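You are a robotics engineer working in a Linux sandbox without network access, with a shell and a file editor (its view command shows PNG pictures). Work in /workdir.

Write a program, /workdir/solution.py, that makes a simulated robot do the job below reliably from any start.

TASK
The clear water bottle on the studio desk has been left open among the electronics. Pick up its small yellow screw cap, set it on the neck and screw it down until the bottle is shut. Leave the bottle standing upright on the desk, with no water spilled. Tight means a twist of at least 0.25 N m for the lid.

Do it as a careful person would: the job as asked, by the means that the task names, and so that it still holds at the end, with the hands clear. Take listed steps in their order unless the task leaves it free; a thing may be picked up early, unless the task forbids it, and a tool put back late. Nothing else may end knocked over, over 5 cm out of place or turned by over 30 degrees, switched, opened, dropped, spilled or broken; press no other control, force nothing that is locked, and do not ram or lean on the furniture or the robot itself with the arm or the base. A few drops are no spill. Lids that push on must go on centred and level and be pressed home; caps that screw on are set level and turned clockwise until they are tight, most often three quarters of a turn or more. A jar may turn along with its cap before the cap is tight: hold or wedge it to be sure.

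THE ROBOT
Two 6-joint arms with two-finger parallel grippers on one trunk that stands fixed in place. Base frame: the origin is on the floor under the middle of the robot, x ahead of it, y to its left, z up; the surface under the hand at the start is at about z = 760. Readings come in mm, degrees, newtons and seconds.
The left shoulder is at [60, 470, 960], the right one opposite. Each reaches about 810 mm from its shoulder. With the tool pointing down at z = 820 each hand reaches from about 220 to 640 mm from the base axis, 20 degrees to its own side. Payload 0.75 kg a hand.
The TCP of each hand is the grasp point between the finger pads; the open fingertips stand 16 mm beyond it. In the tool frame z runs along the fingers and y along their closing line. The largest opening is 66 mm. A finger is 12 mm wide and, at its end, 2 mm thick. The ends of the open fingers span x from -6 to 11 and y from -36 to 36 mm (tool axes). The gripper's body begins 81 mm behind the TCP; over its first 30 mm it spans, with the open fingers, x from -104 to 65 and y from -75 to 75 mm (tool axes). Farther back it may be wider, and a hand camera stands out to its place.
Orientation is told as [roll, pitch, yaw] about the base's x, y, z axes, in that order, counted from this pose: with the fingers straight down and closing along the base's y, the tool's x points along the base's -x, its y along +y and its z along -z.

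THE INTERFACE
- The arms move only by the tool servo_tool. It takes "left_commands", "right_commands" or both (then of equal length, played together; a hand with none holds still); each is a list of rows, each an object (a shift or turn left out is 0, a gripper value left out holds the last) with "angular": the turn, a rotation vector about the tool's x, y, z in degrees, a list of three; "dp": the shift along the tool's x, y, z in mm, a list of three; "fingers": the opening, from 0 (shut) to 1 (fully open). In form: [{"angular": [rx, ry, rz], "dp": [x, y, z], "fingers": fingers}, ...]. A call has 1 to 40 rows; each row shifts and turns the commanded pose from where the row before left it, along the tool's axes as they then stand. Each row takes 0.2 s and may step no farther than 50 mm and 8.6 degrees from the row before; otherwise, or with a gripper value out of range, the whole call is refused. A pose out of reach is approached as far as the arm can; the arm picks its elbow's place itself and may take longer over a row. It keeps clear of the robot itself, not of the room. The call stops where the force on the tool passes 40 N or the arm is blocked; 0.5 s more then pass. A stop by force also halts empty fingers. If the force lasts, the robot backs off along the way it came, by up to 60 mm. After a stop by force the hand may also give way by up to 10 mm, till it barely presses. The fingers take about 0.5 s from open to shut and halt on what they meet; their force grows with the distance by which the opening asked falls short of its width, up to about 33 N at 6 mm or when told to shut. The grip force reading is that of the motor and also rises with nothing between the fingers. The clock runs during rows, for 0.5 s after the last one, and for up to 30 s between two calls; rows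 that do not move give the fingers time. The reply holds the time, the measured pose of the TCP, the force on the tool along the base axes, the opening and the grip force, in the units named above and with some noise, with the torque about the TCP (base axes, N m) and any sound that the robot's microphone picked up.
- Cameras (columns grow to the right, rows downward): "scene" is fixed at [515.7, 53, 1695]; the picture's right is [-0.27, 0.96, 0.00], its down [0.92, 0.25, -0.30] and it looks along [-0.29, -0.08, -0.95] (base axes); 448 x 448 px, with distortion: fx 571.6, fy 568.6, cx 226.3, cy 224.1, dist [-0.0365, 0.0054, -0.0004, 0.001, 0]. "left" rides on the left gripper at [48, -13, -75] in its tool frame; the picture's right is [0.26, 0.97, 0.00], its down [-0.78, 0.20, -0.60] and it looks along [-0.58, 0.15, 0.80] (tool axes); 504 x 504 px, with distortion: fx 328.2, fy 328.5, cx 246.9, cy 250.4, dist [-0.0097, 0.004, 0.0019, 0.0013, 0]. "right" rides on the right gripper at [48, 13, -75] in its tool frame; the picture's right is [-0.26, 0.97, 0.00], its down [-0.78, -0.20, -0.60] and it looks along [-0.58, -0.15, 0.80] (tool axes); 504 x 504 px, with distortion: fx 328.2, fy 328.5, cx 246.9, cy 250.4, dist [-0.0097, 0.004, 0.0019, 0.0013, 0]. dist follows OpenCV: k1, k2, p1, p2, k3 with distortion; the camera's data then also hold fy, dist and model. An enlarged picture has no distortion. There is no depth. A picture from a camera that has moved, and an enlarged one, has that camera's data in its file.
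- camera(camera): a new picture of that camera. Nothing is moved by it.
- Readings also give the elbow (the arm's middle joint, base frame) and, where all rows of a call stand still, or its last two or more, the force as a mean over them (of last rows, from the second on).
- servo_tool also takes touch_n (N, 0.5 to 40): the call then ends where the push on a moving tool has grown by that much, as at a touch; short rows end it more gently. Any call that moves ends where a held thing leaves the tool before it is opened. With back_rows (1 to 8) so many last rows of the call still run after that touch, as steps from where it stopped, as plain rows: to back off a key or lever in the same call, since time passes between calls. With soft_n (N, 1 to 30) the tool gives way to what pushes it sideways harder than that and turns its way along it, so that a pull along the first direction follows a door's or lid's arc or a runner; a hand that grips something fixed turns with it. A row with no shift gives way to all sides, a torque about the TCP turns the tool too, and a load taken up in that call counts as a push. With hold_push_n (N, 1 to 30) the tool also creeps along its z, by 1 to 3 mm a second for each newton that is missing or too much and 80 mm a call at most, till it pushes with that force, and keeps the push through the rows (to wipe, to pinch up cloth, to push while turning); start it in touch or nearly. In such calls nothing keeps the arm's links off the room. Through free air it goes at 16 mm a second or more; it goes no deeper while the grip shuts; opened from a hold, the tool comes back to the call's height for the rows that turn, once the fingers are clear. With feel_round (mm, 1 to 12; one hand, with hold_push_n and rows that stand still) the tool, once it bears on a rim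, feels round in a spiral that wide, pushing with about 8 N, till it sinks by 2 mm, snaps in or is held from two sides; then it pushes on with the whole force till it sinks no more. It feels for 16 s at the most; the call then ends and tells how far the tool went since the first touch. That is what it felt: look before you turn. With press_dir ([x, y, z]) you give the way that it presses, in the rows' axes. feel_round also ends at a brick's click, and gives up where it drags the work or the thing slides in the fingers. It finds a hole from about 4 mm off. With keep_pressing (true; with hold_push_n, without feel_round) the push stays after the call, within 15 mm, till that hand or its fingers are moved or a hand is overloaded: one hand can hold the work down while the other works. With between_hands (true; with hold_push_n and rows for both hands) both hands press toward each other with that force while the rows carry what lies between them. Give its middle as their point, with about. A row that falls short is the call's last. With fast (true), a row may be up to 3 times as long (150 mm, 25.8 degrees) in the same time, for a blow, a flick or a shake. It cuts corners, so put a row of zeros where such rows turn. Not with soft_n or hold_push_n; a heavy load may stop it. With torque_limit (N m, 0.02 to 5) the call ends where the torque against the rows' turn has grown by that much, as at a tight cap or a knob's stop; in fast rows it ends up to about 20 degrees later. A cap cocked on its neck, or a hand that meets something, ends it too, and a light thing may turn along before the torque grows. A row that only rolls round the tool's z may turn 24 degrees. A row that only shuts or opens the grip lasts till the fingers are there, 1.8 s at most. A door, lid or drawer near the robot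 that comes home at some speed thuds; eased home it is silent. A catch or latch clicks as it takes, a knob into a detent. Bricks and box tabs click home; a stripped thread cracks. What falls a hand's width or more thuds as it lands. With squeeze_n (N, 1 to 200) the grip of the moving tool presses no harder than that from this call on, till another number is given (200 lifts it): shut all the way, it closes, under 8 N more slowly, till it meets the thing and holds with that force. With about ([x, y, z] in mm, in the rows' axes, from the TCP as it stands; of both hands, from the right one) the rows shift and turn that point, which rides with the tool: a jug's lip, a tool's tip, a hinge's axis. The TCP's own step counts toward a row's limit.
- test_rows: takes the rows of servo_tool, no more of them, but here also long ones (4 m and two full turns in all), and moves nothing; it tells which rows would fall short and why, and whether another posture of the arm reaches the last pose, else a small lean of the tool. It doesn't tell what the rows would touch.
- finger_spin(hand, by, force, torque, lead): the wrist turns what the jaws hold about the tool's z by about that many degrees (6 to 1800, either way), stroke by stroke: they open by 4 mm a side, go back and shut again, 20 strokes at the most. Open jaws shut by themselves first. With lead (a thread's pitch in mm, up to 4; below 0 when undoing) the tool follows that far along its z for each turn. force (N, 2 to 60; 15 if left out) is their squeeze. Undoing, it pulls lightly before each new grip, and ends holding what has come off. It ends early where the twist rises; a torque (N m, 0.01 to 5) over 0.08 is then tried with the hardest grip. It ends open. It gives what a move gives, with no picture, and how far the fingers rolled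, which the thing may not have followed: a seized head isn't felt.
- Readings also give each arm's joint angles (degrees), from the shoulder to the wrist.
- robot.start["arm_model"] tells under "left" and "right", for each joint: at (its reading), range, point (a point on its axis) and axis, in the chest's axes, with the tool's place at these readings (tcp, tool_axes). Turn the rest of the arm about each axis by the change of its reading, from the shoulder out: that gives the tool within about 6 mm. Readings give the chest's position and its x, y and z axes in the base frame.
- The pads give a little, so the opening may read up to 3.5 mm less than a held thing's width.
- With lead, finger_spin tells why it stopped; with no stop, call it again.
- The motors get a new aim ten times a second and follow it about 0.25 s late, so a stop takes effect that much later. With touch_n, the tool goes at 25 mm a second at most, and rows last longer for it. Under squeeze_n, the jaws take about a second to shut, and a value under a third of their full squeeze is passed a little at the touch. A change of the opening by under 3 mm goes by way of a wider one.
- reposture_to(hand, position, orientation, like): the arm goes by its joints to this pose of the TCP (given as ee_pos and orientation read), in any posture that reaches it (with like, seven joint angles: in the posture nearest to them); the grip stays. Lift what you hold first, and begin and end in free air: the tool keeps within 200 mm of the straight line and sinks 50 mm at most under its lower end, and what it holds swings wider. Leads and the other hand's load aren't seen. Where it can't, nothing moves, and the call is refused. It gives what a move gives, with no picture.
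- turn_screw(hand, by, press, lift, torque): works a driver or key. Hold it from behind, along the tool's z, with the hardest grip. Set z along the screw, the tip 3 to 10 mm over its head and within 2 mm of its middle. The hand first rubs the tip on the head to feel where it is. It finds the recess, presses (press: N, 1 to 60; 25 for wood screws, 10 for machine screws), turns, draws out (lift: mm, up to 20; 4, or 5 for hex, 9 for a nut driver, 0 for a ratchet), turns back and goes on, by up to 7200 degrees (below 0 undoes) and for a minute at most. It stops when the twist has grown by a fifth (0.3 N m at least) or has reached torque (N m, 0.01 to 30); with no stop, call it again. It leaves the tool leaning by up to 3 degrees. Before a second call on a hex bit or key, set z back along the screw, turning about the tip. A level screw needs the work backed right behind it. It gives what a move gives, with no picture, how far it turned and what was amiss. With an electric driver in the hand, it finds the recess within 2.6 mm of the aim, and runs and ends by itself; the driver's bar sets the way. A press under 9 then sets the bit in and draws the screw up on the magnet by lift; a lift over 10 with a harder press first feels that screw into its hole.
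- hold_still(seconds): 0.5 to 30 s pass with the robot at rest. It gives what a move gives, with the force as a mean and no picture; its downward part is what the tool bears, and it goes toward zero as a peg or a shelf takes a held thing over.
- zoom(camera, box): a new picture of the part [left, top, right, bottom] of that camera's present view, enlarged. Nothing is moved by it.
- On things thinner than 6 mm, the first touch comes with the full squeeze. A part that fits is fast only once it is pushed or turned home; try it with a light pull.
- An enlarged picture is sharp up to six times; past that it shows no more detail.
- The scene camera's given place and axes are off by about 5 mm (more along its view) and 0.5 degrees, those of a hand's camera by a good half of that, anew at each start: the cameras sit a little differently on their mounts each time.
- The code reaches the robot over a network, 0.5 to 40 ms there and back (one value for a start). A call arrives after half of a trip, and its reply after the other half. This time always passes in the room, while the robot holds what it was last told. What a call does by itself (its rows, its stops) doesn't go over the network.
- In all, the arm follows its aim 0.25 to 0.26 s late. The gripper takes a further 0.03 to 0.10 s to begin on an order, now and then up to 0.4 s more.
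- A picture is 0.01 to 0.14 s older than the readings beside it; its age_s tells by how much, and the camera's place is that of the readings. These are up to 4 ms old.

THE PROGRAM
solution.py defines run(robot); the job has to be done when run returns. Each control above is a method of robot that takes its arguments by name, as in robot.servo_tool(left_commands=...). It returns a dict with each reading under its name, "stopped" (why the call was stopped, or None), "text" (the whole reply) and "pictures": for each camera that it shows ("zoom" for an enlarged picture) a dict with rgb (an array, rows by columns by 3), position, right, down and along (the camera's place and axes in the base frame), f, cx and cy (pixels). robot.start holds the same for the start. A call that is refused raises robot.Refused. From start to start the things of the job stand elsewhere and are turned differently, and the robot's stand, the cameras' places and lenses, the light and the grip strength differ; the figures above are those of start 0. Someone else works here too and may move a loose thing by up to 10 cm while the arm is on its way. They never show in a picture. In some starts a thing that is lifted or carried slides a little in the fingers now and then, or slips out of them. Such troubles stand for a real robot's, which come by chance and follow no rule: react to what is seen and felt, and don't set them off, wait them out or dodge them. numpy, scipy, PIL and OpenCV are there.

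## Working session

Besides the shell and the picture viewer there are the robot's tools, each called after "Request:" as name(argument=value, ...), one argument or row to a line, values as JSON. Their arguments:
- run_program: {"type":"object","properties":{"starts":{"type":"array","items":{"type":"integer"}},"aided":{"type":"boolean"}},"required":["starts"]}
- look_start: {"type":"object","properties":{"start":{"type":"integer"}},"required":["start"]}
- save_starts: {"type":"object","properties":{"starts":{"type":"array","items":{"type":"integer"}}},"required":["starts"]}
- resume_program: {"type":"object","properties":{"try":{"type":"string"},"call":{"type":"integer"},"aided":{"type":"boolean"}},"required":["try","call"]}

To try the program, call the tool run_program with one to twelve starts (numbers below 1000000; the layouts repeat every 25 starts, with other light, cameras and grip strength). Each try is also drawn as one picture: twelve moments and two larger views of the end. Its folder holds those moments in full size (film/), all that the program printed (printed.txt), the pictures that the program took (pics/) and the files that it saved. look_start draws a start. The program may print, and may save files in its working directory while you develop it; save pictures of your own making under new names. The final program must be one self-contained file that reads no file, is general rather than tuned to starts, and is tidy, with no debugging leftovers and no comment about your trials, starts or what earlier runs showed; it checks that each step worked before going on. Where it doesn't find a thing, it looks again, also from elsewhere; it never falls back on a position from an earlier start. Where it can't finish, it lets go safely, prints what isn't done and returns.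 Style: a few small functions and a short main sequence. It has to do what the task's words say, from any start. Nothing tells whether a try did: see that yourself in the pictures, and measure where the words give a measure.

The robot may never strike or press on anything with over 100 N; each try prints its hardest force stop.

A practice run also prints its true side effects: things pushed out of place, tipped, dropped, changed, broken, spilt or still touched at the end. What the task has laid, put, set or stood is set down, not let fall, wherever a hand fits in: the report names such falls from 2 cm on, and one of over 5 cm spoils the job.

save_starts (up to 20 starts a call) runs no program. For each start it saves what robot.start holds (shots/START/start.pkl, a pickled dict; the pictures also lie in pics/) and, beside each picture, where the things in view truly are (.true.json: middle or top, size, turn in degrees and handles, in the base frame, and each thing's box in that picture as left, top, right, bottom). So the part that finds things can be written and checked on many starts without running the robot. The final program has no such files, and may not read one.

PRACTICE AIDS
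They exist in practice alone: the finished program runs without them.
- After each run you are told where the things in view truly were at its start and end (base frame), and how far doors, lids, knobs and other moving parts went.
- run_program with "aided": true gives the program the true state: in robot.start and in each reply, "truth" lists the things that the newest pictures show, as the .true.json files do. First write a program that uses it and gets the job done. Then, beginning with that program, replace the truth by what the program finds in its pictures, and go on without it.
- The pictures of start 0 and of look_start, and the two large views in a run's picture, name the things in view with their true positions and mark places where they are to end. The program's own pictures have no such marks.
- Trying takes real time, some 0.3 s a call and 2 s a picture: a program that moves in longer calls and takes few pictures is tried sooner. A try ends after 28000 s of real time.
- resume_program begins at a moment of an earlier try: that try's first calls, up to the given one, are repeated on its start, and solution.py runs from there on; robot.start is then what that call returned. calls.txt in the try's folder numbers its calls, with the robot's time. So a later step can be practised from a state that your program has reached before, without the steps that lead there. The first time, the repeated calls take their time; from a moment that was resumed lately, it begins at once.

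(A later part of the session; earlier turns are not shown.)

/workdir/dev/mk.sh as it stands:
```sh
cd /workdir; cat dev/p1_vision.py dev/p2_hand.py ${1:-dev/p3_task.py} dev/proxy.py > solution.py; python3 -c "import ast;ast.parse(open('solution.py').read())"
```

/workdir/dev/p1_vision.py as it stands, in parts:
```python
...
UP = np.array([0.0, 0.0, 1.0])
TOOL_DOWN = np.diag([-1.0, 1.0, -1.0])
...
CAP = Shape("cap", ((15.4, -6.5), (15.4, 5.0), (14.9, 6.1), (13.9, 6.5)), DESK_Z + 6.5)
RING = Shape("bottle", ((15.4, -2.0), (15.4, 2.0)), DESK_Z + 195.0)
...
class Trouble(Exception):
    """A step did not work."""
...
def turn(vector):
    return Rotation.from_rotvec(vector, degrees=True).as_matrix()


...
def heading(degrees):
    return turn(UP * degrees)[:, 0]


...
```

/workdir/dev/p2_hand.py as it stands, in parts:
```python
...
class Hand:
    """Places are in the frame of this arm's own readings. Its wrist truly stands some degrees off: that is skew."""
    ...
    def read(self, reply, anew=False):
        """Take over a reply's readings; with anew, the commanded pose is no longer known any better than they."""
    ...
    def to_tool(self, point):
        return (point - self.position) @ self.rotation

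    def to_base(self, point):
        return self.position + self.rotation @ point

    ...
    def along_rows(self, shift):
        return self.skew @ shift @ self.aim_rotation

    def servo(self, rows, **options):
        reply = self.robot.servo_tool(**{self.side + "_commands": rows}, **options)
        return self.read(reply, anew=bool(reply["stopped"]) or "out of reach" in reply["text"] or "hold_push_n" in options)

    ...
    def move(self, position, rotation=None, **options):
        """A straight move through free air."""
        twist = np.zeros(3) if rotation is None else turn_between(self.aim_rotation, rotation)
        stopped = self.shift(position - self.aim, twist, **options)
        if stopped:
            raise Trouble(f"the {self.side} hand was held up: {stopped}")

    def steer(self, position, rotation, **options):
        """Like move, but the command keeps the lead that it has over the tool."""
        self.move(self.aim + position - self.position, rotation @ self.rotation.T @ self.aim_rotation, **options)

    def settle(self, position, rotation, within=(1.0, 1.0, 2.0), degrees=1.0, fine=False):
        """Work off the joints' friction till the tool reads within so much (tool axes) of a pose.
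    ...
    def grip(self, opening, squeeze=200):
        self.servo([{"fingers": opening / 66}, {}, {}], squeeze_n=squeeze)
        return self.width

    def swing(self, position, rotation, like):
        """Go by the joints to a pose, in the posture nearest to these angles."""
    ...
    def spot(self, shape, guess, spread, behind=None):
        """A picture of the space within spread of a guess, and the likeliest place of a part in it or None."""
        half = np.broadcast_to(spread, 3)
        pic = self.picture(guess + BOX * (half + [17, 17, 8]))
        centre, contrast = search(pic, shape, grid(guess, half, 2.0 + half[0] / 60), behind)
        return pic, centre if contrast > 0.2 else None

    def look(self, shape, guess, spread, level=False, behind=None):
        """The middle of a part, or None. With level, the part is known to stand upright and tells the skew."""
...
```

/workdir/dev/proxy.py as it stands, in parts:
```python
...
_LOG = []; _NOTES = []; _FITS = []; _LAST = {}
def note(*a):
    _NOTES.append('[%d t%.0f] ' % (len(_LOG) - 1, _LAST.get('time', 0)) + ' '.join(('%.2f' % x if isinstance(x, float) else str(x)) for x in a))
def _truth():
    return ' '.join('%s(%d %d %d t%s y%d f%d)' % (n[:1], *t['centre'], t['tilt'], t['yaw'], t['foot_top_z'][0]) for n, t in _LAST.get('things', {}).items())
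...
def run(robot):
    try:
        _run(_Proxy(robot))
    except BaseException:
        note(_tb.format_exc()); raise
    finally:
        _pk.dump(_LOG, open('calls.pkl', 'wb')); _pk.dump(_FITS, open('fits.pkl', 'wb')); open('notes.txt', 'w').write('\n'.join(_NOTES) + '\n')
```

View /workdir/dev/m.png

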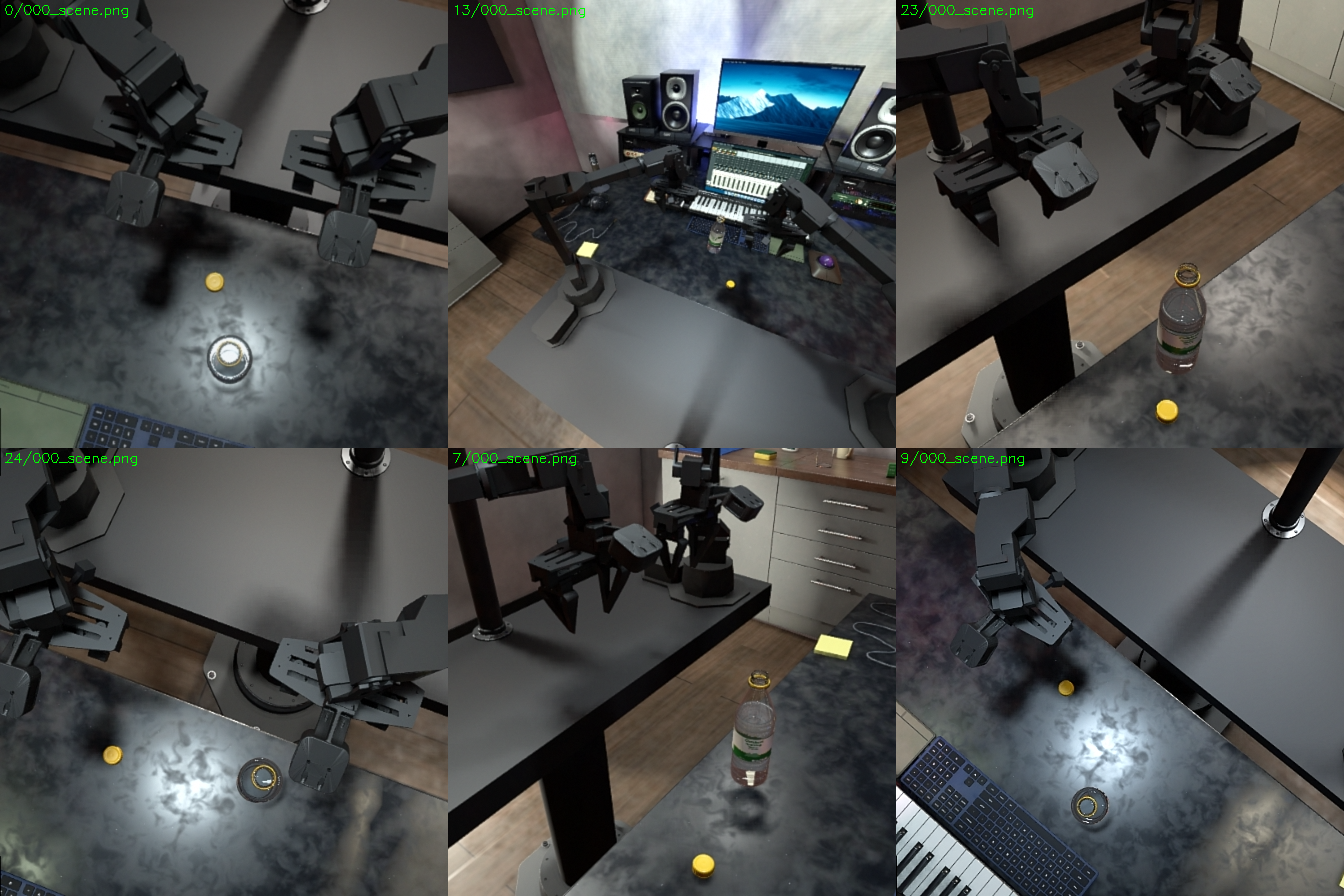

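```bash
cd /workdir; cp dev/p3_task.py dev/x2.py; cat > dev/p3_task.py <<'E'


# ---------------------------------------------------------------- the job

LEFTWARD = np.array([0.0, 1.0, 0.0])
FLAT = np.array([1.0, 1.0, 0.0])
FROM_ABOVE = turn(90 * UP) @ TOOL_DOWN  # the right hand, its camera looking to the left
REACH_IN = heading(-80)
FROM_SIDE = np.column_stack([UP, np.cross(REACH_IN, UP), REACH_IN])  # the left hand, its camera on top
SIDE_JOINTS = (50, 0, 130, -30, -50, -160)
LEFT_REST = np.array([330.0, 300.0, 1090.0])
VANTAGES = np.array([(400.0, -190.0, 1070.0), (330.0, -120.0, 1070.0), (430.0, -360.0, 1070.0)])
PATCHES = [np.array([x, y]) for y in (40, -120, -280, 200) for x in (420, 270, 570)]
RIGHT_REACH = 505.0
NECK, SHOULDER = 3.0, 25.0  # below the ring: where the bottle is carried, and where it is held against the twist
CAP_IN_HAND = np.array([0.0, 0.0, 13.5])
PITCH = 3.0


def see(hand, shape, guess, spread, **options):
    centre = hand.look(shape, guess, spread, **options)
    if centre is None:
        raise Trouble(f"the {hand.side} hand lost sight of the {shape.name}")
    return centre


def aloft(right, point):
    """The place over a point, or as near as the right arm gets to it, that is clear of the bottle."""
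    away = (point - right.shoulder)[:2]
    return np.r_[right.shoulder[:2] + away * min(1, 470 / np.linalg.norm(away)), 1050]


def find(right, shape):
    right.move(aloft(right, right.position))
    for vantage in VANTAGES:
        right.move(vantage, FROM_ABOVE)
        for patch in PATCHES:
            centre = right.spot(shape, np.r_[patch, shape.z], (90, 90, 14))[1]
            if centre is not None:
                centre = right.look(shape, centre, 25, level=shape is RING)
            if centre is not None and abs(centre[2] - shape.z) < 30:
                return centre
    raise Trouble(f"the {shape.name} is not to be seen")


def work_place(right, bottle, cap):
    x = np.clip(410, *sorted((bottle[0], cap[0])))
    return np.array([x, right.shoulder[1] + np.sqrt(RIGHT_REACH ** 2 - (x - right.shoulder[0]) ** 2), RING.z])


def reach_bottle(left, place):
    left.swing(place - 130 * REACH_IN + 105 * UP, FROM_SIDE, SIDE_JOINTS)
    ring = see(left, RING, place, 60)
    for back, above, spread in ((100, 75, 25), (25, 35, 14)):
        left.move(ring - back * REACH_IN + above * UP, FROM_SIDE)
        ring = see(left, RING, ring, spread, level=True)
    left.move(ring - 7 * UP, FROM_SIDE, step=10)


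def ring_in_hand(left):
    return see(left, RING, left.position + 5 * UP, (18, 18, 22))


def grip_bottle(left, ring, below):
    left.settle(ring - below * UP, FROM_SIDE, (2, 1, 2), fine=True)
    if not 18 < left.grip(0) < 45:
        raise Trouble("the left hand missed the bottle")


def hangs_at(left):
    """How far the ring is over the fingers that hold the bottle."""
    ring = left.spot(RING, left.position - 10 * UP, (2, 2, 24))[1]
    note('   hangs', None if ring is None else ring - left.position, _C[0], left.position, left.width, _truth())
    return -99 if ring is None else (ring - left.position)[2]


def carry_bottle(left, shift):
    ring = ring_in_hand(left)
    goal = ring + shift
    for _ in range(5):
        way = (goal - ring) * FLAT
        if np.linalg.norm(way) < 12:
            return
        grip_bottle(left, ring, NECK)
        start, hold = left.position + 22 * UP, hangs_at(left)
        left.settle(start, FROM_SIDE, (4, 8, 8), 2)
        for share in np.linspace(0, 1, 2 + int(np.linalg.norm(way) / 25))[1:]:
            hangs_at(left)
            left.steer(start + share * way, FROM_SIDE, step=8)
        left.servo([{}] * 20, hold_push_n=3, press_dir=left.along_rows(-UP).tolist())
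        left.grip(66)
        ring = ring_in_hand(left)
    raise Trouble("the bottle won't be carried")


def held_cap(right):
    if not 26 < right.width < 34:
        raise Trouble("the cap is not in the hand")
    return see(right, CAP, right.to_base(CAP_IN_HAND), 6)


def grip_cap(right, cap, rotation):
    for _ in range(3):
        right.settle(cap - rotation @ CAP_IN_HAND, rotation, (0.7, 0.8, 1), fine=True)
        cap = see(right, CAP, cap, 6)
        if np.all(np.abs(right.to_tool(cap) - CAP_IN_HAND) < 1.5):
            break
    right.grip(0)


def pick_cap(right, cap):
    right.move(aloft(right, cap - 100 * LEFTWARD), FROM_ABOVE)
    right.move(cap - 100 * LEFTWARD + 110 * UP)
    cap = see(right, CAP, cap, 40)
    for back, above, spread in ((100, 50, 12), (0, 45, 10), (0, 25, 6)):
        right.move(cap - back * LEFTWARD + above * UP, FROM_ABOVE)
        right.settle(cap - back * LEFTWARD + above * UP, FROM_ABOVE, (2, 2, 4))
        cap = see(right, CAP, cap, spread, level=back > 0)
    right.steer(cap - FROM_ABOVE @ CAP_IN_HAND, FROM_ABOVE, step=5)
    grip_cap(right, cap, FROM_ABOVE)
    right.move(right.aim + 35 * UP, step=10)
    held_cap(right)


def twist_cap(right, by, **options):
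    """Turn the held cap clockwise along its thread. Tells how far it went, and whether the twist stopped it."""
    before, down = right.joints[5], right.aim_rotation[:, 2]
    stopped = right.shift(by * PITCH / 360 * down, by * down, pace=5, torque_limit=0.25, **options)
    if right.width < 26:
        raise Trouble("the cap has left the fingers")
    return right.joints[5] - before, stopped


def set_cap(right, place):
    right.move(np.r_[right.aim[:2], place[2] + 75])
    right.move(place - 110 * LEFTWARD + 75 * UP)
    ring = see(right, RING, place, 40, behind=held_cap(right))
    right.move(ring + 5 * LEFTWARD + 65 * UP, FROM_ABOVE)
    right.settle(ring + 5 * LEFTWARD + 56 * UP, FROM_ABOVE, (3, 3, 5), 1.5)
    for _ in range(6):
        cap = held_cap(right)
        ring = see(right, RING, ring, 8, behind=cap)
        if np.linalg.norm((cap - ring)[:2]) < 1.5 and (cap - ring)[2] < 35:
            break
        right.settle(ring + 30 * UP - FROM_ABOVE @ right.to_tool(cap), FROM_ABOVE, (0.8, 0.8, 3), fine=True)
    in_hand = right.to_tool(cap)
    right.servo([{}] * 10, hold_push_n=3)
    note('touch', right.to_base(in_hand) - ring, right.position)
    turned, stopped = twist_cap(right, 120, hold_push_n=3, about=in_hand.tolist())
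    note('seated', turned, right.to_base(in_hand) - ring, right.position, right.twist)
    if (right.to_base(in_hand) - ring)[2] > 21:
        raise Trouble("the cap doesn't drop onto the thread")
    return right.to_base(in_hand)


def regrip(right, cap):
    position, rotation = right.position, right.rotation
    right.grip(50)
    right.settle(position, rotation, (3, 3, 3), fine=True)
    back = right.joints[5] + 165
    right.shift(twist=-back * right.aim_rotation[:, 2], pace=20)
    rotation = turn(back * UP) @ rotation
    right.settle(cap - rotation @ CAP_IN_HAND, rotation, (0.8, 0.8, 1), fine=True)
    note('regrip expects', cap); right.look(CAP, cap, 6)
    right.grip(0)


def screw_down(right, cap):
    turned, twists = 0, []
    regrip(right, cap)
    while turned < 900:
        if right.joints[5] > (165 if twists else 125):
            regrip(right, right.to_base(CAP_IN_HAND))
        by, stopped = twist_cap(right, 4 if twists else 40, rest=3)
        turned += by
        note('turn', turned, right.twist, right.width, right.position, _LOG[-1][2]['left_wrist_torque'][2])
        twists = twists + [right.twist] if stopped or right.twist > 0.17 else []
        if twists and (max(twists) > 0.45 or len(twists) > 8):
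            return max(twists)
    raise Trouble("the cap doesn't get tight")


def let_go(left, right):
    position, rotation = right.position, right.rotation
    cap = right.to_base(CAP_IN_HAND)
    right.grip(55)
    right.steer(position + 60 * UP, rotation, step=10)
    right.move(aloft(right, right.position - 120 * LEFTWARD), FROM_ABOVE)
    right.look(CAP, cap, 15, level=True)
    left.look(RING, left.position + SHOULDER * UP, 10); left.look(CAP, left.position + (SHOULDER + 14) * UP, 10)
    left.grip(66)
    left.move(left.aim - 120 * REACH_IN + 60 * UP, step=12)
    right.look(CAP, cap, 15, level=True)


def run(robot):
    left, right = Hand(robot, "left"), Hand(robot, "right")
    left.move(LEFT_REST, TOOL_DOWN)
    bottle, cap = find(right, RING), find(right, CAP)
    place = work_place(right, bottle, cap)
    note('found', bottle, cap, 'work', place)
    right.move(VANTAGES[2])
    reach_bottle(left, bottle)
    if np.linalg.norm((bottle - cap)[:2]) < 160:
        shift = (cap[1] + 170 - bottle[1]) * LEFTWARD
        carry_bottle(left, shift)
        bottle = bottle + shift
    pick_cap(right, cap)
    right.move(np.r_[place[:2] - [0, 180], right.aim[2]])
    carry_bottle(left, place - bottle)
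    grip_bottle(left, ring_in_hand(left), SHOULDER)
    screw_down(right, set_cap(right, place))
    let_go(left, right)
    robot.camera(camera='left'); note('end', _truth())
E
python3 - <<'E'
import re
p='/workdir/dev/proxy.py'; s=open(p).read()
s=s.replace("note(_tb.format_exc()); raise","note(_tb.format_exc()); print(_tb.format_exc().strip().split('\\n')[-1])")
open(p,'w').write(s)
E
sh dev/mk.sh
```

```text
(no output)
```

Request:
run_program(
  starts=[0,1,3,4],
  aided=true,
)

```text
start 0: the program ran to its end; ended at 161 s after 145 calls; force stops 0; side effects: none; picture: runs/014_start0/film.png
truly, at the start (base frame, mm): water bottle middle [461.0, 39.0, 866.0], turned 109.0 degrees; lid middle [340.0, -20.0, 766.0], turned -90.0 degrees; right arrow key middle [587.0, -60.0, 767.0], slid to -0.0 (shut 0.0, open 1.0); keypad zero key middle [588.0, -92.0, 767.0], slid to -0.0 (shut 0.0, open 1.0); down arrow key middle [587.0, -42.0, 767.0], slid to -0.0 (shut 0.0, open 1.0); left arrow key middle [587.0, -24.0, 767.0], slid to -0.0 (shut 0.0, open 1.0); keypad full-stop key middle [588.0, -119.0, 767.0], slid to -0.0 (shut 0.0, open 1.0); keypad enter key middle [588.0, -138.0, 767.0], slid to -0.0 (shut 0.0, open 1.0); second control key middle [586.0, 3.0, 767.0], slid to -0.0 (shut 0.0, open 1.0); space bar middle [585.0, 126.0, 767.0], slid to -0.0 (shut 0.0, open 1.0)
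truly, at the end (base frame, mm): water bottle middle [424.0, -110.0, 866.0], turned 106.0 degrees; lid middle [424.0, -110.0, 970.0], turned 2.0 degrees; second control key middle [586.0, 3.0, 767.0], slid to -0.0 (shut 0.0, open 1.0); menu key middle [586.0, 28.0, 767.0], slid to -0.0 (shut 0.0, open 1.0); left arrow key middle [587.0, -24.0, 767.0], slid to -0.0 (shut 0.0, open 1.0); second alt key middle [586.0, 51.0, 767.0], slid to -0.0 (shut 0.0, open 1.0); down arrow key middle [587.0, -42.0, 767.0], slid to -0.0 (shut 0.0, open 1.0); right arrow key middle [587.0, -60.0, 767.0], slid to -0.0 (shut 0.0, open 1.0); second shift key middle [604.0, 15.0, 767.0], slid to -0.0 (shut 0.0, open 1.0); slash key middle [604.0, 49.0, 767.0], slid to -0.0 (shut 0.0, open 1.0); up arrow key middle [605.0, -42.0, 767.0], slid to -0.0 (shut 0.0, open 1.0); full-stop key middle [604.0, 67.0, 767.0], slid to -0.0 (shut 0.0, open 1.0); keypad zero key middle [588.0, -92.0, 767.0], slid to -0.0 (shut 0.0, open 1.0); comma key middle [603.0, 86.0, 767.0], slid to -0.0 (shut 0.0, open 1.0); space bar middle [585.0, 126.0, 767.0], slid to -0.0 (shut 0.0, open 1.0); enter key middle [623.0, 11.0, 768.0], slid to -0.0 (shut 0.0, open 1.0)
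truly, parts that move: right arrow key slides from 0 (shut) to 1 (open) mm: -0 at the start, -0 to -0 on the way, -0 at the end; keypad zero key slides from 0 (shut) to 1 (open) mm: -0 at the start, -0 to -0 on the way, -0 at the end; down arrow key slides from 0 (shut) to 1 (open) mm: -0 at the start, -0 to -0 on the way, -0 at the end; left arrow key slides from 0 (shut) to 1 (open) mm: -0 at the start, -0 to -0 on the way, -0 at the end; keypad full-stop key slides from 0 (shut) to 1 (open) mm: -0 at the start, -0 to -0 on the way, -0 at the end; keypad enter key slides from 0 (shut) to 1 (open) mm: -0 at the start, -0 to -0 on the way, -0 at the end; second control key slides from 0 (shut) to 1 (open) mm: -0 at the start, -0 to -0 on the way, -0 at the end; space bar slides from 0 (shut) to 1 (open) mm: -0 at the start, -0 to -0 on the way, -0 at the end

start 1: the program ran to its end; ended at 165 s after 152 calls; force stops 0; side effects: none; picture: runs/014_start1/film.png
truly, at the start (base frame, mm): water bottle middle [354.0, 50.0, 866.0], turned 18.0 degrees; lid middle [340.0, -20.0, 766.0], turned -90.0 degrees; right arrow key middle [587.0, -60.0, 767.0], slid to -0.0 (shut 0.0, open 1.0); keypad zero key middle [588.0, -92.0, 767.0], slid to -0.0 (shut 0.0, open 1.0); down arrow key middle [587.0, -42.0, 767.0], slid to -0.0 (shut 0.0, open 1.0); left arrow key middle [587.0, -24.0, 767.0], slid to -0.0 (shut 0.0, open 1.0); keypad full-stop key middle [588.0, -119.0, 767.0], slid to -0.0 (shut 0.0, open 1.0); keypad enter key middle [588.0, -137.0, 767.0], slid to -0.0 (shut 0.0, open 1.0); second control key middle [586.0, 4.0, 767.0], slid to -0.0 (shut 0.0, open 1.0); menu key middle [586.0, 29.0, 767.0], slid to -0.0 (shut 0.0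, open 1.0); keypad one key middle [606.0, -83.0, 767.0], slid to -0.0 (shut 0.0, open 1.0); up arrow key middle [605.0, -42.0, 767.0], slid to -0.0 (shut 0.0, open 1.0); keypad two key middle [606.0, -101.0, 767.0], slid to -0.0 (shut 0.0, open 1.0); keypad three key middle [606.0, -119.0, 767.0], slid to -0.0 (shut 0.0, open 1.0)
truly, at the end (base frame, mm): water bottle middle [358.0, -81.0, 866.0], turned 18.0 degrees; lid middle [358.0, -81.0, 970.0], turned -80.0 degrees; left arrow key middle [587.0, -24.0, 767.0], slid to -0.0 (shut 0.0, open 1.0); space bar middle [585.0, 126.0, 767.0], slid to -0.0 (shut 0.0, open 1.0); down arrow key middle [587.0, -42.0, 767.0], slid to -0.0 (shut 0.0, open 1.0); right arrow key middle [587.0, -60.0, 767.0], slid to -0.0 (shut 0.0, open 1.0); up arrow key middle [605.0, -42.0, 767.0], slid to -0.0 (shut 0.0, open 1.0); keypad zero key middle [588.0, -92.0, 767.0], slid to -0.0 (shut 0.0, open 1.0); keypad enter key middle [588.0, -137.0, 767.0], slid to -0.0 (shut 0.0, open 1.0); alt key middle [583.0, 201.0, 767.0], slid to -0.0 (shut 0.0, open 1.0); keypad full-stop key middle [588.0, -119.0, 767.0], slid to -0.0 (shut 0.0, open 1.0); keypad one key middle [606.0, -83.0, 767.0], slid to -0.0 (shut 0.0, open 1.0); letter c key middle [602.0, 177.0, 767.0], slid to -0.0 (shut 0.0, open 1.0); computer keyboard middle [631.0, 59.0, 765.0], turned -89.0 degrees; main click button middle [557.0, -367.0, 776.0], slid to -0.0 (shut 0.0, open 1.0); keypad two key middle [606.0, -101.0, 767.0], slid to -0.0 (shut 0.0, open 1.0)
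truly, parts that move: right arrow key slides from 0 (shut) to 1 (open) mm: -0 at the start, -0 to -0 on the way, -0 at the end; keypad zero key slides from 0 (shut) to 1 (open) mm: -0 at the start, -0 to -0 on the way, -0 at the end; down arrow key slides from 0 (shut) to 1 (open) mm: -0 at the start, -0 to -0 on the way, -0 at the end; left arrow key slides from 0 (shut) to 1 (open) mm: -0 at the start, -0 to -0 on the way, -0 at the end; keypad full-stop key slides from 0 (shut) to 1 (open) mm: -0 at the start, -0 to -0 on the way, -0 at the end; keypad enter key slides from 0 (shut) to 1 (open) mm: -0 at the start, -0 to -0 on the way, -0 at the end; second control key slides from 0 (shut) to 1 (open) mm: -0 at the start, -0 to -0 on the way, -0 at the end; menu key slides from 0 (shut) to 1 (open) mm: -0 at the start, -0 to -0 on the way, -0 at the end

start 3: the program ran to its end; ended at 129 s after 115 calls; force stops 0; side effects: none; picture: runs/014_start3/film.png
truly, at the start (base frame, mm): water bottle middle [438.0, 72.0, 866.0], turned -157.0 degrees; lid middle [490.0, -170.0, 766.0], turned -90.0 degrees
truly, at the end (base frame, mm): water bottle middle [436.0, -135.0, 866.0], turned -160.0 degrees; lid middle [436.0, -135.0, 970.0], turned 1.0 degrees; space bar middle [735.0, -24.0, 767.0], slid to -0.0 (shut 0.0, open 1.0); letter b key middle [753.0, -10.0, 767.0], slid to -0.0 (shut 0.0, open 1.0); menu key middle [736.0, -122.0, 767.0], slid to -0.0 (shut 0.0, open 1.0); second control key middle [736.0, -147.0, 767.0], slid to -0.0 (shut 0.0, open 1.0); keypad zero key middle [738.0, -242.0, 767.0], slid to -0.0 (shut 0.0, open 1.0); keypad full-stop key middle [738.0, -269.0, 767.0], slid to -0.0 (shut 0.0, open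 1.0); keypad enter key middle [738.0, -288.0, 767.0], slid to -0.0 (shut 0.0, open 1.0); right arrow key middle [737.0, -210.0, 767.0], slid to -0.0 (shut 0.0, open 1.0); letter g key middle [771.0, 0.0, 768.0], slid to -0.0 (shut 0.0, open 1.0); letter f key middle [770.0, 18.0, 768.0], slid to -0.0 (shut 0.0, open 1.0); down arrow key middle [737.0, -192.0, 767.0], slid to -0.0 (shut 0.0, open 1.0); left arrow key middle [737.0, -174.0, 767.0], slid to -0.0 (shut 0.0, open 1.0); second shift key middle [754.0, -135.0, 767.0], slid to -0.0 (shut 0.0, open 1.0); keypad two key middle [756.0, -251.0, 767.0], slid to -0.0 (shut 0.0, open 1.0)
truly, parts that move: left arrow key slides from 0 (shut) to 1 (open) mm: -0 at the start, -0 to -0 on the way, -0 at the end; down arrow key slides from 0 (shut) to 1 (open) mm: -0 at the start, -0 to -0 on the way, -0 at the end; right arrow key slides from 0 (shut) to 1 (open) mm: -0 at the start, -0 to -0 on the way, -0 at the end; second control key slides from 0 (shut) to 1 (open) mm: -0 at the start, -0 to -0 on the way, -0 at the end; keypad zero key slides from 0 (shut) to 1 (open) mm: -0 at the start, -0 to -0 on the way, -0 at the end; menu key slides from 0 (shut) to 1 (open) mm: -0 at the start, -0 to -0 on the way, -0 at the end; second alt key slides from 0 (shut) to 1 (open) mm: -0 at the start, -0 to -0 on the way, -0 at the end; main click button slides from 0 (shut) to 1 (open) mm: -0 at the start, -0 to -0 on the way, -0 at the end

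start 4: the program ran to its end; ended at 102 s after 89 calls; force stops 0; side effects: none; picture: runs/014_start4/film.png
truly, at the start (base frame, mm): water bottle middle [440.0, 47.0, 866.0], turned -19.0 degrees; lid middle [390.0, -70.0, 766.0], turned -90.0 degrees
truly, at the end (base frame, mm): water bottle middle [459.0, 95.0, 866.0], turned -20.0 degrees; lid middle [390.0, -70.0, 766.0], turned -90.0 degrees; space bar middle [635.0, 76.0, 767.0], slid to -0.0 (shut 0.0, open 1.0); alt key middle [633.0, 151.0, 767.0], slid to -0.0 (shut 0.0, open 1.0); fn key middle [633.0, 174.0, 767.0], slid to -0.0 (shut 0.0, open 1.0); letter v key middle [652.0, 109.0, 767.0], slid to -0.0 (shut 0.0, open 1.0); letter c key middle [652.0, 127.0, 767.0], slid to -0.0 (shut 0.0, open 1.0); letter b key middle [653.0, 90.0, 767.0], slid to -0.0 (shut 0.0, open 1.0); control key middle [633.0, 199.0, 767.0], slid to -0.0 (shut 0.0, open 1.0); letter x key middle [652.0, 145.0, 767.0], slid to -0.0 (shut 0.0, open 1.0); letter n key middle [653.0, 72.0, 767.0], slid to -0.0 (shut 0.0, open 1.0); letter z key middle [651.0, 163.0, 767.0], slid to -0.0 (shut 0.0, open 1.0); letter m key middle [653.0, 54.0, 767.0], slid to -0.0 (shut 0.0, open 1.0); second alt key middle [636.0, 1.0, 767.0], slid to -0.0 (shut 0.0, open 1.0); comma key middle [653.0, 36.0, 767.0], slid to -0.0 (shut 0.0, open 1.0); shift key middle [651.0, 193.0, 767.0], slid to -0.0 (shut 0.0, open 1.0)
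truly, parts that move: keypad enter key slides from 0 (shut) to 1 (open) mm: -0 at the start, -0 to -0 on the way, -0 at the end; keypad full-stop key slides from 0 (shut) to 1 (open) mm: -0 at the start, -0 to -0 on the way, -0 at the end; keypad zero key slides from 0 (shut) to 1 (open) mm: -0 at the start, -0 to -0 on the way, -0 at the end; right arrow key slides from 0 (shut) to 1 (open) mm: -0 at the start, -0 to -0 on the way, -0 at the end; down arrow key slides from 0 (shut) to 1 (open) mm: -0 at the start, -0 to -0 on the way, -0 at the end; keypad tab key slides from 0 (shut) to 1 (open) mm: -0 at the start, -0 to -0 on the way, -0 at the end; keypad three key slides from 0 (shut) to 1 (open) mm: -0 at the start, -0 to -0 on the way, -0 at the end; keypad two key slides from 0 (shut) to 1 (open) mm: -0 at the start, -0 to -0 on the way, -0 at the end
<run_path>.Trouble: the bottle won't be carried
```

```bash
cd /workdir; cut -c1-230 runs/014_start0/notes.txt
```

```text
[5 t6]   find r b [456.9  34.5 963.5] tool [-219.6  -56.7  111.3] tilt [0.4 3.2] skew [ 3.2 -0.4  0. ] c 0.74 sh [94, 73, 94] | w(461 39 866 t0 y109 f760) l(340 -20 766 t0 y-90 f760)
[9 t9]   find r c [337.1 -20.9 767.4] tool [-168.4   60.5  307. ] c 0.80 sh [91, 91, 91] | w(461 39 866 t0 y109 f760) l(340 -20 766 t0 y-90 f760)
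[9 t9] found [456.9  34.5 963.5] [337.1 -20.9 767.4] work [ 410.  -106.2  955. ]
[12 t16]   reach_bottle l b [467.7  46.8 962.8] tool [-102.6  -12.5  119.4] c 0.82 sh [83, 83, 86] | w(461 39 866 t0 y109 f760)
[14 t18]   reach_bottle l b [467.5  42.3 959. ] tool [-73.1  -2.4 108.4] tilt [-0.6 -0.5] skew [-0.5  0.6  0. ] c 0.82 sh [97, 97, 97] | w(461 39 866 t0 y109 f760)
[16 t20]   reach_bottle l b [466.5  40.3 958. ] tool [-30.2  -1.9  32.1] tilt [0.1 0. ] skew [-0.5  0.5 -0. ] c 0.85 sh [97, 97, 97] | w(461 39 866 t0 y109 f760) l(340 -20 766 t0 y-90 f760)
[18 t22]   ring_in_hand l b [465.9  40.4 957.8] tool [10.7 -1.   2.1] c 0.68 sh [94, 93, 94] | w(461 39 866 t0 y109 f760) l(340 -20 766 t0 y-90 f760)
[20 t25]   settle left True 2 err [-0.7  0.8 -1. ] [1.2 0.5 0.6] at [466.8  39.5 955.5] q [  31.9   37.    97.7  -57.6  -62.7 -144.1]
[21 t26]   grip left (0,) {} 22.10 force 33.30
[22 t26]    hangs [0.  0.  0.6] 0.60 [466.3  39.  955.8] 22.10 w(462 39 867 t0 y107 f760) l(340 -20 766 t0 y-90 f760)
[25 t30]   settle left True 3 err [ 1.1 -2.8 -0.6] [ 0.5 -0.3  0.8] at [463.7  37.9 976.7] q [  32.3   33.7   98.1  -59.4  -60.5 -140.4]
[26 t30]    hangs [0.  0.  2.6] 0.55 [463.7  37.9 976.7] 22.10 w(459 36 887 t2 y107 f780) l(340 -20 766 t0 y-90 f760)
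[28 t31]    hangs [ 0.  -2.  -1.5] 0.57 [468.4  61.1 980.9] 22.10 w(464 59 892 t2 y108 f784) l(340 -20 766 t0 y-90 f760)
[30 t32]    hangs [ 0.  -2.   0.6] 0.57 [466.4  86.1 980.1] 22.10 w(462 85 891 t1 y108 f783) l(340 -20 766 t0 y-90 f760)
[32 t34]    hangs [ 0.  -2.   0.6] 0.57 [466.2 107.6 979. ] 22.10 w(462 106 890 t1 y108 f783)
[34 t35]    hangs [ 0.  -2.   0.6] 0.57 [466.1 129.9 978.1] 22.10 w(461 127 889 t2 y108 f781)
[37 t43]   grip left (66,) {} 65.70 force 0.10
[38 t43]   ring_in_hand l b [474.6 151.5 957.6] tool [ 0.9 -8.1  5.3] c 0.65 sh [59, 59, 86] | w(470 150 866 t0 y109 f760)
[41 t48]   pick_cap r c [339.8 -21.2 765.3] tool [-97.2  -1.3 121.9] c 0.92 sh [92, 92, 92] | w(470 150 866 t0 y109 f760) l(340 -20 766 t0 y-90 f760)
[43 t51]   settle right True 1 err [-0.2 -0.1 -2.5] [-0.1  0.   0.1] at [ 339.7 -121.4  812.8] q [ 52.   32.   92.6  -1.9  58.1 -36.9]
[44 t51]   pick_cap r c [338.5 -22.1 764.2] tool [-100.1    1.7   47. ] tilt [ 0.4 -1. ] skew [ 2.2 -0.8  0. ] c 0.91 sh [89, 89, 90] | w(470 150 866 t0 y109 f760) l(340 -20 766 t0 y-90 f760)
[46 t53]   settle right True 1 err [ 1.1  0.2 -0. ] [ 0.  -0.2  0.1] at [338.7 -21.  809.2] q [ 58.3  46.7  65.5  -0.4  70.2 -31.5]
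[47 t53]   pick_cap r c [343.5 -23.2 766.5] tool [ 2.2 -4.9 42.7] c 0.94 sh [96, 96, 96] | w(470 150 866 t0 y109 f760) l(340 -20 766 t0 y-90 f760)
[49 t55]   settle right True 1 err [ 0.2  0.6 -0.8] [-0.1  0.1 -0. ] at [344.1 -23.  790.7] q [ 57.8  48.5  65.9  -0.7  67.8 -31.9]
[50 t55]   pick_cap r c [343.2 -23.4 765.8] tool [ 0.5  0.9 24.8] c 0.88 sh [95, 95, 95] | w(470 150 866 t0 y109 f760) l(340 -20 766 t0 y-90 f760)
[58 t62]   settle right True 7 err [-0.6  0.2 -0.5] [ 0.6 -0.2 -0.1] at [343.4 -24.  778.8] q [ 57.8  50.   65.5  -0.7  67.5 -32.1]
[59 t62]   grip_cap r c [342.8 -22.9 766.4] tool [-1.2  0.5 12.4] c 0.83 sh [94, 94, 94] | w(470 150 866 t0 y109 f760) l(340 -20 766 t0 y-90 f760)
[60 t64]   grip right (0,) {} 30.40 force 32.80
[62 t66]   held_cap r c [338.5 -31.2 779.1] tool [-1.4 -0.  12. ] c 0.70 sh [83, 83, 83] | w(470 150 866 t0 y109 f760) l(335 -28 780 t3 y-90 f772)
[64 t69]   ring_in_hand l b [474.5 151.7 957.1] tool [ 0.4 -7.9  5.1] c 0.65 sh [83, 84, 83] | w(470 150 866 t0 y109 f760) l(405 -282 790 t1 y-90 f783)
[66 t71]   settle left True 2 err [ 0.7  0.4 -0. ] [-0.6 -0.5 -0.2] at [474.9 151.7 953.4] q [  17.8   31.   109.   -68.6  -71.6 -143.4]
[67 t72]   grip left (0,) {} 22.60 force 32.90
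[68 t72]    hangs [ 0.  -2.   4.6] 0.55 [474.9 151.3 953.4] 22.60 w(470 150 867 t0 y111 f760) l(405 -282 790 t1 y-90 f783)
[71 t75]   settle left True 3 err [ 0.4 -0.8 -0.4] [ 0.2 -0.1  0.6] at [474.2 150.8 975. ] q [  17.7   28.6  108.4  -69.6  -71.7 -140.7]
[72 t75]    hangs [ 0.  -2.   4.6] 0.50 [474.2 150.8 975. ] 22.60 w(470 148 888 t1 y110 f781) l(405 -283 790 t1 y-90 f783)
[74 t76]    hangs [ 0.  -2.   4.6] 0.50 [470.6 130.  978.4] 22.60 w(468 127 891 t2 y110 f783) l(405 -283 790 t1 y-90 f783)
[76 t78]    hangs [ 0.  -2.   4.6] 0.51 [466.1 105.2 983. ] 22.60 w(464 102 896 t2 y111 f788) l(405 -283 790 t1 y-90 f784)
[78 t79]    hangs [ 0.  -2.   4.6] 0.51 [461.1  82.3 982.7] 22.60 w(460 79 895 t3 y111 f787) l(405 -283 791 t1 y-90 f784)
[80 t81]    hangs [ 0.  -2.   4.6] 0.56 [458.7  58.4 975.4] 22.60 w(455 56 888 t1 y111 f781) l(405 -283 791 t1 y-90 f784)
[82 t82]    hangs [ 0.  -2.   4.6] 0.54 [453.1  35.5 974.5] 22.60 w(449 33 887 t1 y111 f780) l(405 -283 791 t1 y-90 f784)
[84 t83]    hangs [ 0.  -2.   4.6] 0.52 [449.4  12.2 974.5] 22.60 w(446 9 887 t2 y111 f779) l(405 -283 791 t1 y-90 f784)
[86 t84]    hangs [ 0.  -2.   4.6] 0.53 [446.1 -11.  973.5] 22.60 w(443 -14 886 t1 y111 f778) l(405 -283 791 t1 y-90 f785)
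[88 t86]    hangs [ 0.  -2.   4.6] 0.52 [440.6 -35.  975.6] 22.60 w(437 -38 888 t1 y111 f780) l(405 -283 791 t1 y-90 f785)
[90 t87]    hangs [ 0.  -2.   4.6] 0.54 [438.1 -57.7 975.3] 22.60 w(435 -60 888 t1 y111 f780) l(405 -283 792 t1 y-90 f785)
[92 t88]    hangs [ 0.  -2.   4.6] 0.54 [433.5 -79.7 973.6] 22.60 w(430 -83 886 t1 y111 f778) l(405 -283 792 t1 y-90 f785)
[95 t96]   grip left (66,) {} 65.50 force 0.10
[96 t96]   ring_in_hand l b [ 429.5 -108.7  958.6] tool [ 4.2 -2.9  2.4] c 0.75 sh [92, 92, 92] | w(425 -110 866 t0 y111 f760) l(406 -283 793 t1 y-90 f786)
[97 t96]   ring_in_hand l b [ 429.5 -108.6  958.6] tool [ 4.2 -2.9  2.4] c 0.74 sh [91, 91, 91] | w(425 -110 866 t0 y111 f760) l(406 -283 793 t1 y-90 f786)
[99 t100]   settle left True 2 err [-1.   0.6 -0.1] [-3.9 -0.4 -3.3] at [ 430.2 -108.6  934.6] q [  49.9   46.5   78.9  -44.5  -39.8 -146. ]
[100 t101]   grip left (0,) {} 34.20 force 33.00
[103 t104]   held_cap r c [ 409.3 -217.2 1021.1] tool [-1.4 -0.  11.9] c 0.69 sh [83, 83, 83] | w(425 -110 867 t0 y110 f760) l(407 -214 1021 t0 y-89 f1014)
[104 t104]   set_cap r b [ 425.6 -110.1  954.4] tool [-109.3  -17.3   77. ] c 0.70 sh [79, 79, 79] | w(425 -110 867 t0 y110 f760) l(407 -213 1021 t0 y-89 f1014)
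[107 t109]   settle right True 2 err [ 1.3  0.7 -0.5] [ 0.1  0.2 -0.1] at [ 426.3 -103.8 1009.9] q [ 45.4  37.3  43.8  -1.2 101.1 -45. ]
[108 t109]   held_cap r c [ 426.3 -102.5  998.2] tool [-1.4 -0.  11.7] c 0.72 sh [83, 83, 83] | w(425 -110 867 t0 y110 f760) l(424 -99 998 t1 y-89 f991)
[109 t109]   set_cap r b [ 428.4 -113.2  956.7] tool [ 9.2 -2.  53.2] c 0.76 sh [88, 88, 88] | w(425 -110 867 t0 y110 f760) l(424 -99 998 t1 y-89 f991)
[113 t113]   settle right True 4 err [-0.5  0.3  0.8] [ 1.9 -2.1  0.4] at [ 428.7 -115.   999.3] q [ 44.3  37.9  44.7  -1.  102.3 -45.5]
[114 t113]   held_cap r c [ 428.2 -114.   987.3] tool [-1.4  0.  12. ] c 0.69 sh [77, 77, 77] | w(425 -110 866 t0 y110 f760) l(426 -111 987 t2 y-89 f980)
[115 t113]   set_cap r b [ 428.  -112.5  955.8] tool [-3.9 -0.8 43.3] c 0.35 sh [91, 93, 91] | w(425 -110 866 t0 y110 f760) l(426 -111 987 t2 y-89 f980)
[116 t117] touch [ 0.7  0.  17.4] [ 429.  -113.6  985.2]
[117 t122] seated 119.70 [ 0.7 -1.  15.8] [ 427.7 -112.7  983.6] 0.11
[118 t124]   grip right (50,) {} 50.40 force 0.00
[118 t124]   settle right True 0 err [ 0.   0.5 -2. ] [ 0.3 -0.2  0.5] at [ 427.4 -113.2  981.6] q [44.4 36.5 50.6 -0.6 96.8 74.7]
[121 t128]   settle right True 2 err [-0.  -0.   0.6] [ 2.2 -2.3 -0.5] at [ 428.7 -113.9  985.7] q [  43.9   37.    48.9    0.1   98.3 -166.3]
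[121 t128] regrip expects [ 428.7 -113.5  971.6]
[122 t128]   regrip r c [ 429.7 -113.8  975.4] tool [ 1.3  0.5 10.3] c 0.92 sh [65, 66, 64] | w(424 -111 867 t0 y110 f760) l(425 -111 972 t0 y151 f965)
[123 t130]   grip right (0,) {} 30.20 force 33.10
[124 t133] turn 39.70 0.08 30.20 [ 430.4 -113.4  985.7] -0.03
[125 t136] turn 79.80 0.08 30.20 [ 430.8 -113.6  985.6] -0.12
[126 t139] turn 119.60 0.09 30.20 [ 430.9 -113.4  985.3] 0.02
[127 t141]    TEXT servo_tool ['stopped in row 6 (right hand): the torque grew by the amount asked; the commanded pose is now the measured one']
[127 t141] turn 139.40 -0.16 30.20 [ 430.5 -113.3  985.1] 0.02
[128 t142]    TEXT servo_tool ['stopped in row 3 (right hand): the torque grew by the amount asked; the commanded pose is now the measured one']
[128 t142] turn 140.40 0.05 30.20 [ 430.3 -113.1  985.1] -0.11
[129 t143]    TEXT servo_tool ['stopped in row 3 (right hand): the torque grew by the amount asked; the commanded pose is now the measured one']
[129 t143] turn 141.80 -0.05 30.20 [ 430.2 -112.8  985.1] 0.00
[130 t144]    TEXT servo_tool ['stopped in row 3 (right hand): the torque grew by the amount asked; the commanded pose is now the measured one']
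[130 t144] turn 142.90 -0.10 30.20 [ 430.2 -112.6  985. ] -0.02
[131 t145]    TEXT servo_tool ['stopped in row 3 (right hand): the torque grew by the amount asked; the commanded pose is now the measured one']
[131 t145] turn 144.10 -0.19 30.10 [ 430.3 -112.4  985. ] 0.06
[132 t146]    TEXT servo_tool ['stopped in row 3 (right hand): the torque grew by the amount asked; the commanded pose is now the measured one']
[132 t146] turn 145.30 -0.03 30.20 [ 430.1 -112.3  985. ] 0.07
[133 t147]    TEXT servo_tool ['stopped in row 3 (right hand): the torque grew by the amount asked; the commanded pose is now the measured one']
[133 t147] turn 146.20 -0.02 30.20 [ 429.9 -112.4  984.8] 0.00
[134 t148]    TEXT servo_tool ['stopped in row 3 (right hand): the torque grew by the amount asked; the commanded pose is now the measured one']
[134 t148] turn 147.40 -0.17 30.10 [ 429.9 -112.1  984.7] 0.07
[135 t149]    TEXT servo_tool ['stopped in row 3 (right hand): the torque grew by the amount asked; the commanded pose is now the measured one']
[135 t149] turn 148.70 -0.01 30.20 [ 429.5 -111.4  985. ] -0.04
[136 t150]   grip right (55,) {} 55.40 force 0.10
[139 t154]   let_go r c [ 425.2 -109.9  971.6] tool [-120.     3.7   72.7] tilt [0.  1.3] skew [ 3.5 -0.9  0. ] c 0.64 sh [72, 79, 70] | w(425 -109 867 t1 y106 f760) l(427 -107 970 t1 y2 f964)
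[140 t154]   let_go l b [ 428.4 -109.5  956. ] tool [22.2  0.5 -1.4] c 0.43 sh [75, 74, 74] | w(425 -109 867 t1 y106 f760) l(427 -107 970 t1 y2 f964)
[141 t154]   let_go l c None tool [ 36.4   0.5 -12.7] c 0.50 sh [38, 36, 30] | w(425 -109 867 t1 y106 f760) l(427 -107 970 t1 y2 f964)
[142 t157]   grip left (66,) {} 66.20 force 0.00
[144 t160]   let_go r c [ 422.2 -111.2  970.2] tool [-119.5    5.8   72.8] tilt [-0.7 -0.6] skew [ 2.9 -0.2 -0. ] c 0.74 sh [75, 83, 73] | w(424 -110 866 t0 y106 f760) l(424 -110 970 t0 y2 f964)
[145 t160] end w(424 -110 866 t0 y106 f760) l(424 -110 970 t0 y2 f964)
```

```bash
cd /workdir; cut -c1-230 runs/014_start4/notes.txt | head -60
```

```text
[5 t6]   find r b [429.4  41.7 964.8] tool [-236.   -21.7   91.1] tilt [ 4.5 -2.4] skew [-2.4 -4.5  0. ] c 0.82 sh [96, 96, 96] | w(440 47 866 t0 y-19 f760) l(390 -70 766 t0 y-90 f760)
[12 t9]   find r c [386.  -70.8 770.1] tool [-118.9   14.4  304. ] c 0.75 sh [92, 92, 92] | w(440 47 866 t0 y-19 f760) l(390 -70 766 t0 y-90 f760)
[12 t9] found [429.4  41.7 964.8] [386.  -70.8 770.1] work [ 410. -106.  955.]
[15 t17]   reach_bottle l b [426.9  46.2 953.9] tool [-113.3    2.3  125. ] c 0.74 sh [94, 94, 94] | w(440 47 866 t0 y-19 f760) l(390 -70 766 t0 y-90 f760)
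[17 t19]   reach_bottle l b [429.8  43.5 956.5] tool [-74.5  -0.3 103.9] tilt [ 1.2 -1.2] skew [-1.2 -1.2  0. ] c 0.81 sh [92, 92, 94] | w(440 47 866 t0 y-19 f760) l(390 -70 766 t0 y-90 f760)
[19 t21]   reach_bottle l b [431.8  43.1 956.1] tool [-30.9  -6.5  28.3] tilt [-0. -0.] skew [-1.2 -1.2  0. ] c 0.83 sh [98, 98, 98] | w(440 47 866 t0 y-19 f760) l(390 -70 766 t0 y-90 f760)
[21 t23]   ring_in_hand l b [432.2  43.8 955.9] tool [14.3 -2.6  3.3] c 0.61 sh [94, 94, 94] | w(440 47 866 t0 y-19 f760) l(390 -70 766 t0 y-90 f760)
[25 t27]   settle left True 4 err [-1.  -0.2  0.1] [1.3 0.7 1.3] at [432.   43.8 953.9] q [  33.8   33.   105.7  -55.5  -63.6 -146.6]
[26 t28]   grip left (0,) {} 23.70 force 21.70
[27 t28]    hangs [ 0.  -2.   2.6] 0.52 [432.5  44.3 953.8] 23.70 w(440 47 867 t0 y-19 f760) l(390 -70 766 t0 y-90 f760)
[31 t32]   settle left True 4 err [-0.3 -1.3 -0.2] [0.6 0.1 0.6] at [431.2  43.9 976.1] q [  34.1   29.2  106.3  -56.3  -60.5 -143.4]
[32 t32]    hangs [0.  0.  0.6] 0.49 [431.2  43.9 976.1] 23.60 w(441 43 889 t3 y-19 f780) l(390 -70 766 t0 y-90 f760)
[34 t33]    hangs [0.  0.  0.6] 0.45 [435.   61.8 980.5] 23.60 w(445 60 894 t4 y-18 f784) l(390 -70 766 t0 y-90 f760)
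[36 t34]    hangs [0.  0.  0.6] 0.49 [432.6  82.5 978.2] 23.60 w(442 82 891 t3 y-18 f782) l(390 -70 766 t0 y-90 f760)
[39 t42]   grip left (66,) {} 66.10 force 0.10
[40 t42]   ring_in_hand l b [442.2  93.1 956.4] tool [-0.3 -9.  12. ] c 0.67 sh [84, 84, 84] | w(450 97 866 t0 y-19 f760) l(390 -70 766 t0 y-90 f760)
[42 t45]   settle left True 2 err [ 0.5  0.3 -0.5] [-1.2 -0.5 -0.5] at [442.5  92.6 952.9] q [  27.6   29.3  110.8  -60.7  -64.5 -144.7]
[43 t46]   grip left (0,) {} 23.00 force 22.00
[44 t46]    hangs [ 0.  -2.   2.6] 0.51 [442.7  92.2 953.1] 23.00 w(450 97 867 t0 y-19 f760) l(390 -70 766 t0 y-90 f760)
[47 t49]   settle left True 3 err [ 1.1 -0.9 -0.6] [ 0.4 -0.2  0.3] at [441.9  91.5 974. ] q [  27.5   27.3  110.3  -61.3  -65.2 -142.6]
[48 t49]    hangs [ 0.  -2.   0.6] 0.45 [441.9  91.5 974. ] 23.10 w(450 93 887 t2 y-20 f779) l(390 -70 766 t0 y-90 f760)
[51 t57]   grip left (66,) {} 65.90 force 0.00
[52 t57]   ring_in_hand l b [449.   89.9 956.1] tool [ -0.1 -11.1  11.5] c 0.61 sh [75, 45, 75] | w(457 94 866 t0 y-19 f760) l(390 -70 766 t0 y-90 f760)
[54 t60]   settle left True 2 err [ 1.  -0.8 -0.6] [-0.6 -0.2 -0.2] at [448.3  89.2 952.1] q [  27.6   30.7  109.   -60.7  -65.  -144.7]
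[55 t61]   grip left (0,) {} 23.20 force 21.80
[56 t61]    hangs [0.  0.  2.6] 0.47 [448.5  88.8 952.1] 23.20 w(456 94 867 t0 y-19 f760) l(390 -70 766 t0 y-90 f760)
[59 t64]   settle left True 3 err [ 1.5 -0.  -0.7] [ 0.3 -0.1  0.4] at [448.6  88.1 972.6] q [  27.5   28.5  108.4  -61.7  -64.8 -141.9]
[60 t64]    hangs [0.  0.  2.6] 0.49 [448.6  88.1 972.6] 23.10 w(458 90 887 t2 y-20 f779) l(390 -70 766 t0 y-90 f760)
[63 t72]   grip left (66,) {} 65.80 force 0.10
[64 t72]   ring_in_hand l b [447.5  87.9 956.2] tool [  2.3 -13.1  12.6] c 0.56 sh [78, 46, 78] | w(455 92 866 t0 y-20 f760) l(390 -70 766 t0 y-90 f760)
[67 t75]   settle left True 3 err [-0.4  0.3 -1.4] [-0.2 -0.1  0.3] at [448.   86.6 953.6] q [  27.8   30.9  108.6  -60.7  -65.3 -144.4]
[68 t77]   grip left (0,) {} 23.20 force 21.90
[69 t77]    hangs [ 0.  -2.   0.6] 0.55 [448.3  86.5 954.4] 23.20 w(455 92 866 t0 y-20 f760) l(390 -70 766 t0 y-90 f760)
[72 t80]   settle left True 3 err [ 0.9 -0.7 -0.2] [ 0.2 -0.4  0.3] at [447.6  86.2 975.5] q [  27.8   28.   108.4  -61.8  -64.1 -141.2]
[73 t80]    hangs [-2.  -2.  -1.5] 0.45 [447.6  86.2 975.5] 23.20 w(456 90 888 t2 y-20 f780) l(390 -70 766 t0 y-90 f760)
[76 t88]   grip left (66,) {} 65.70 force 0.10
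[77 t88]   ring_in_hand l b [447.3  93.  956.1] tool [ -0.4 -12.1   8.2] c 0.63 sh [79, 79, 79] | w(455 97 866 t0 y-19 f760) l(390 -70 766 t0 y-90 f760)
[79 t90]   settle left True 2 err [-0.4  0.6  0.1] [-0.7 -0.2 -0.2] at [447.9  93.2 953.5] q [  27.1   30.1  109.6  -61.1  -65.2 -144.5]
[80 t91]   grip left (0,) {} 23.30 force 22.20
[81 t91]    hangs [ 0.  -2.   0.6] 0.51 [448.1  93.  953.6] 23.30 w(455 97 867 t0 y-19 f760) l(390 -70 766 t0 y-90 f760)
[84 t94]   settle left True 3 err [ 1.1  0.1 -0.5] [ 0.6 -0.4  0.6] at [448.3  92.5 974.5] q [  26.9   28.1  108.8  -62.4  -65.5 -141.3]
[85 t94]    hangs [0.  0.  0.6] 0.44 [448.3  92.5 974.5] 23.60 w(457 94 888 t2 y-20 f780) l(390 -70 766 t0 y-90 f760)
[88 t102]   grip left (66,) {} 66.00 force 0.10
[89 t102]   ring_in_hand l b [450.5  91.2 956.3] tool [  0.5 -13.5  12.4] c 0.57 sh [46, 48, 78] | w(459 95 866 t0 y-20 f760) l(390 -70 766 t0 y-90 f760)
[89 t102] Traceback (most recent call last):
  File "solution.py", line 640, in run
    _run(_Proxy(robot))
    ~~~~^^^^^^^^^^^^^^^
  File "solution.py", line 577, in run
    carry_bottle(left, shift)
    ~~~~~~~~~~~~^^^^^^^^^^^^^
  File "solution.py", line 464, in carry_bottle
    raise Trouble("the bottle won't be carried")
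<run_path>.Trouble: the bottle won't be carried
```

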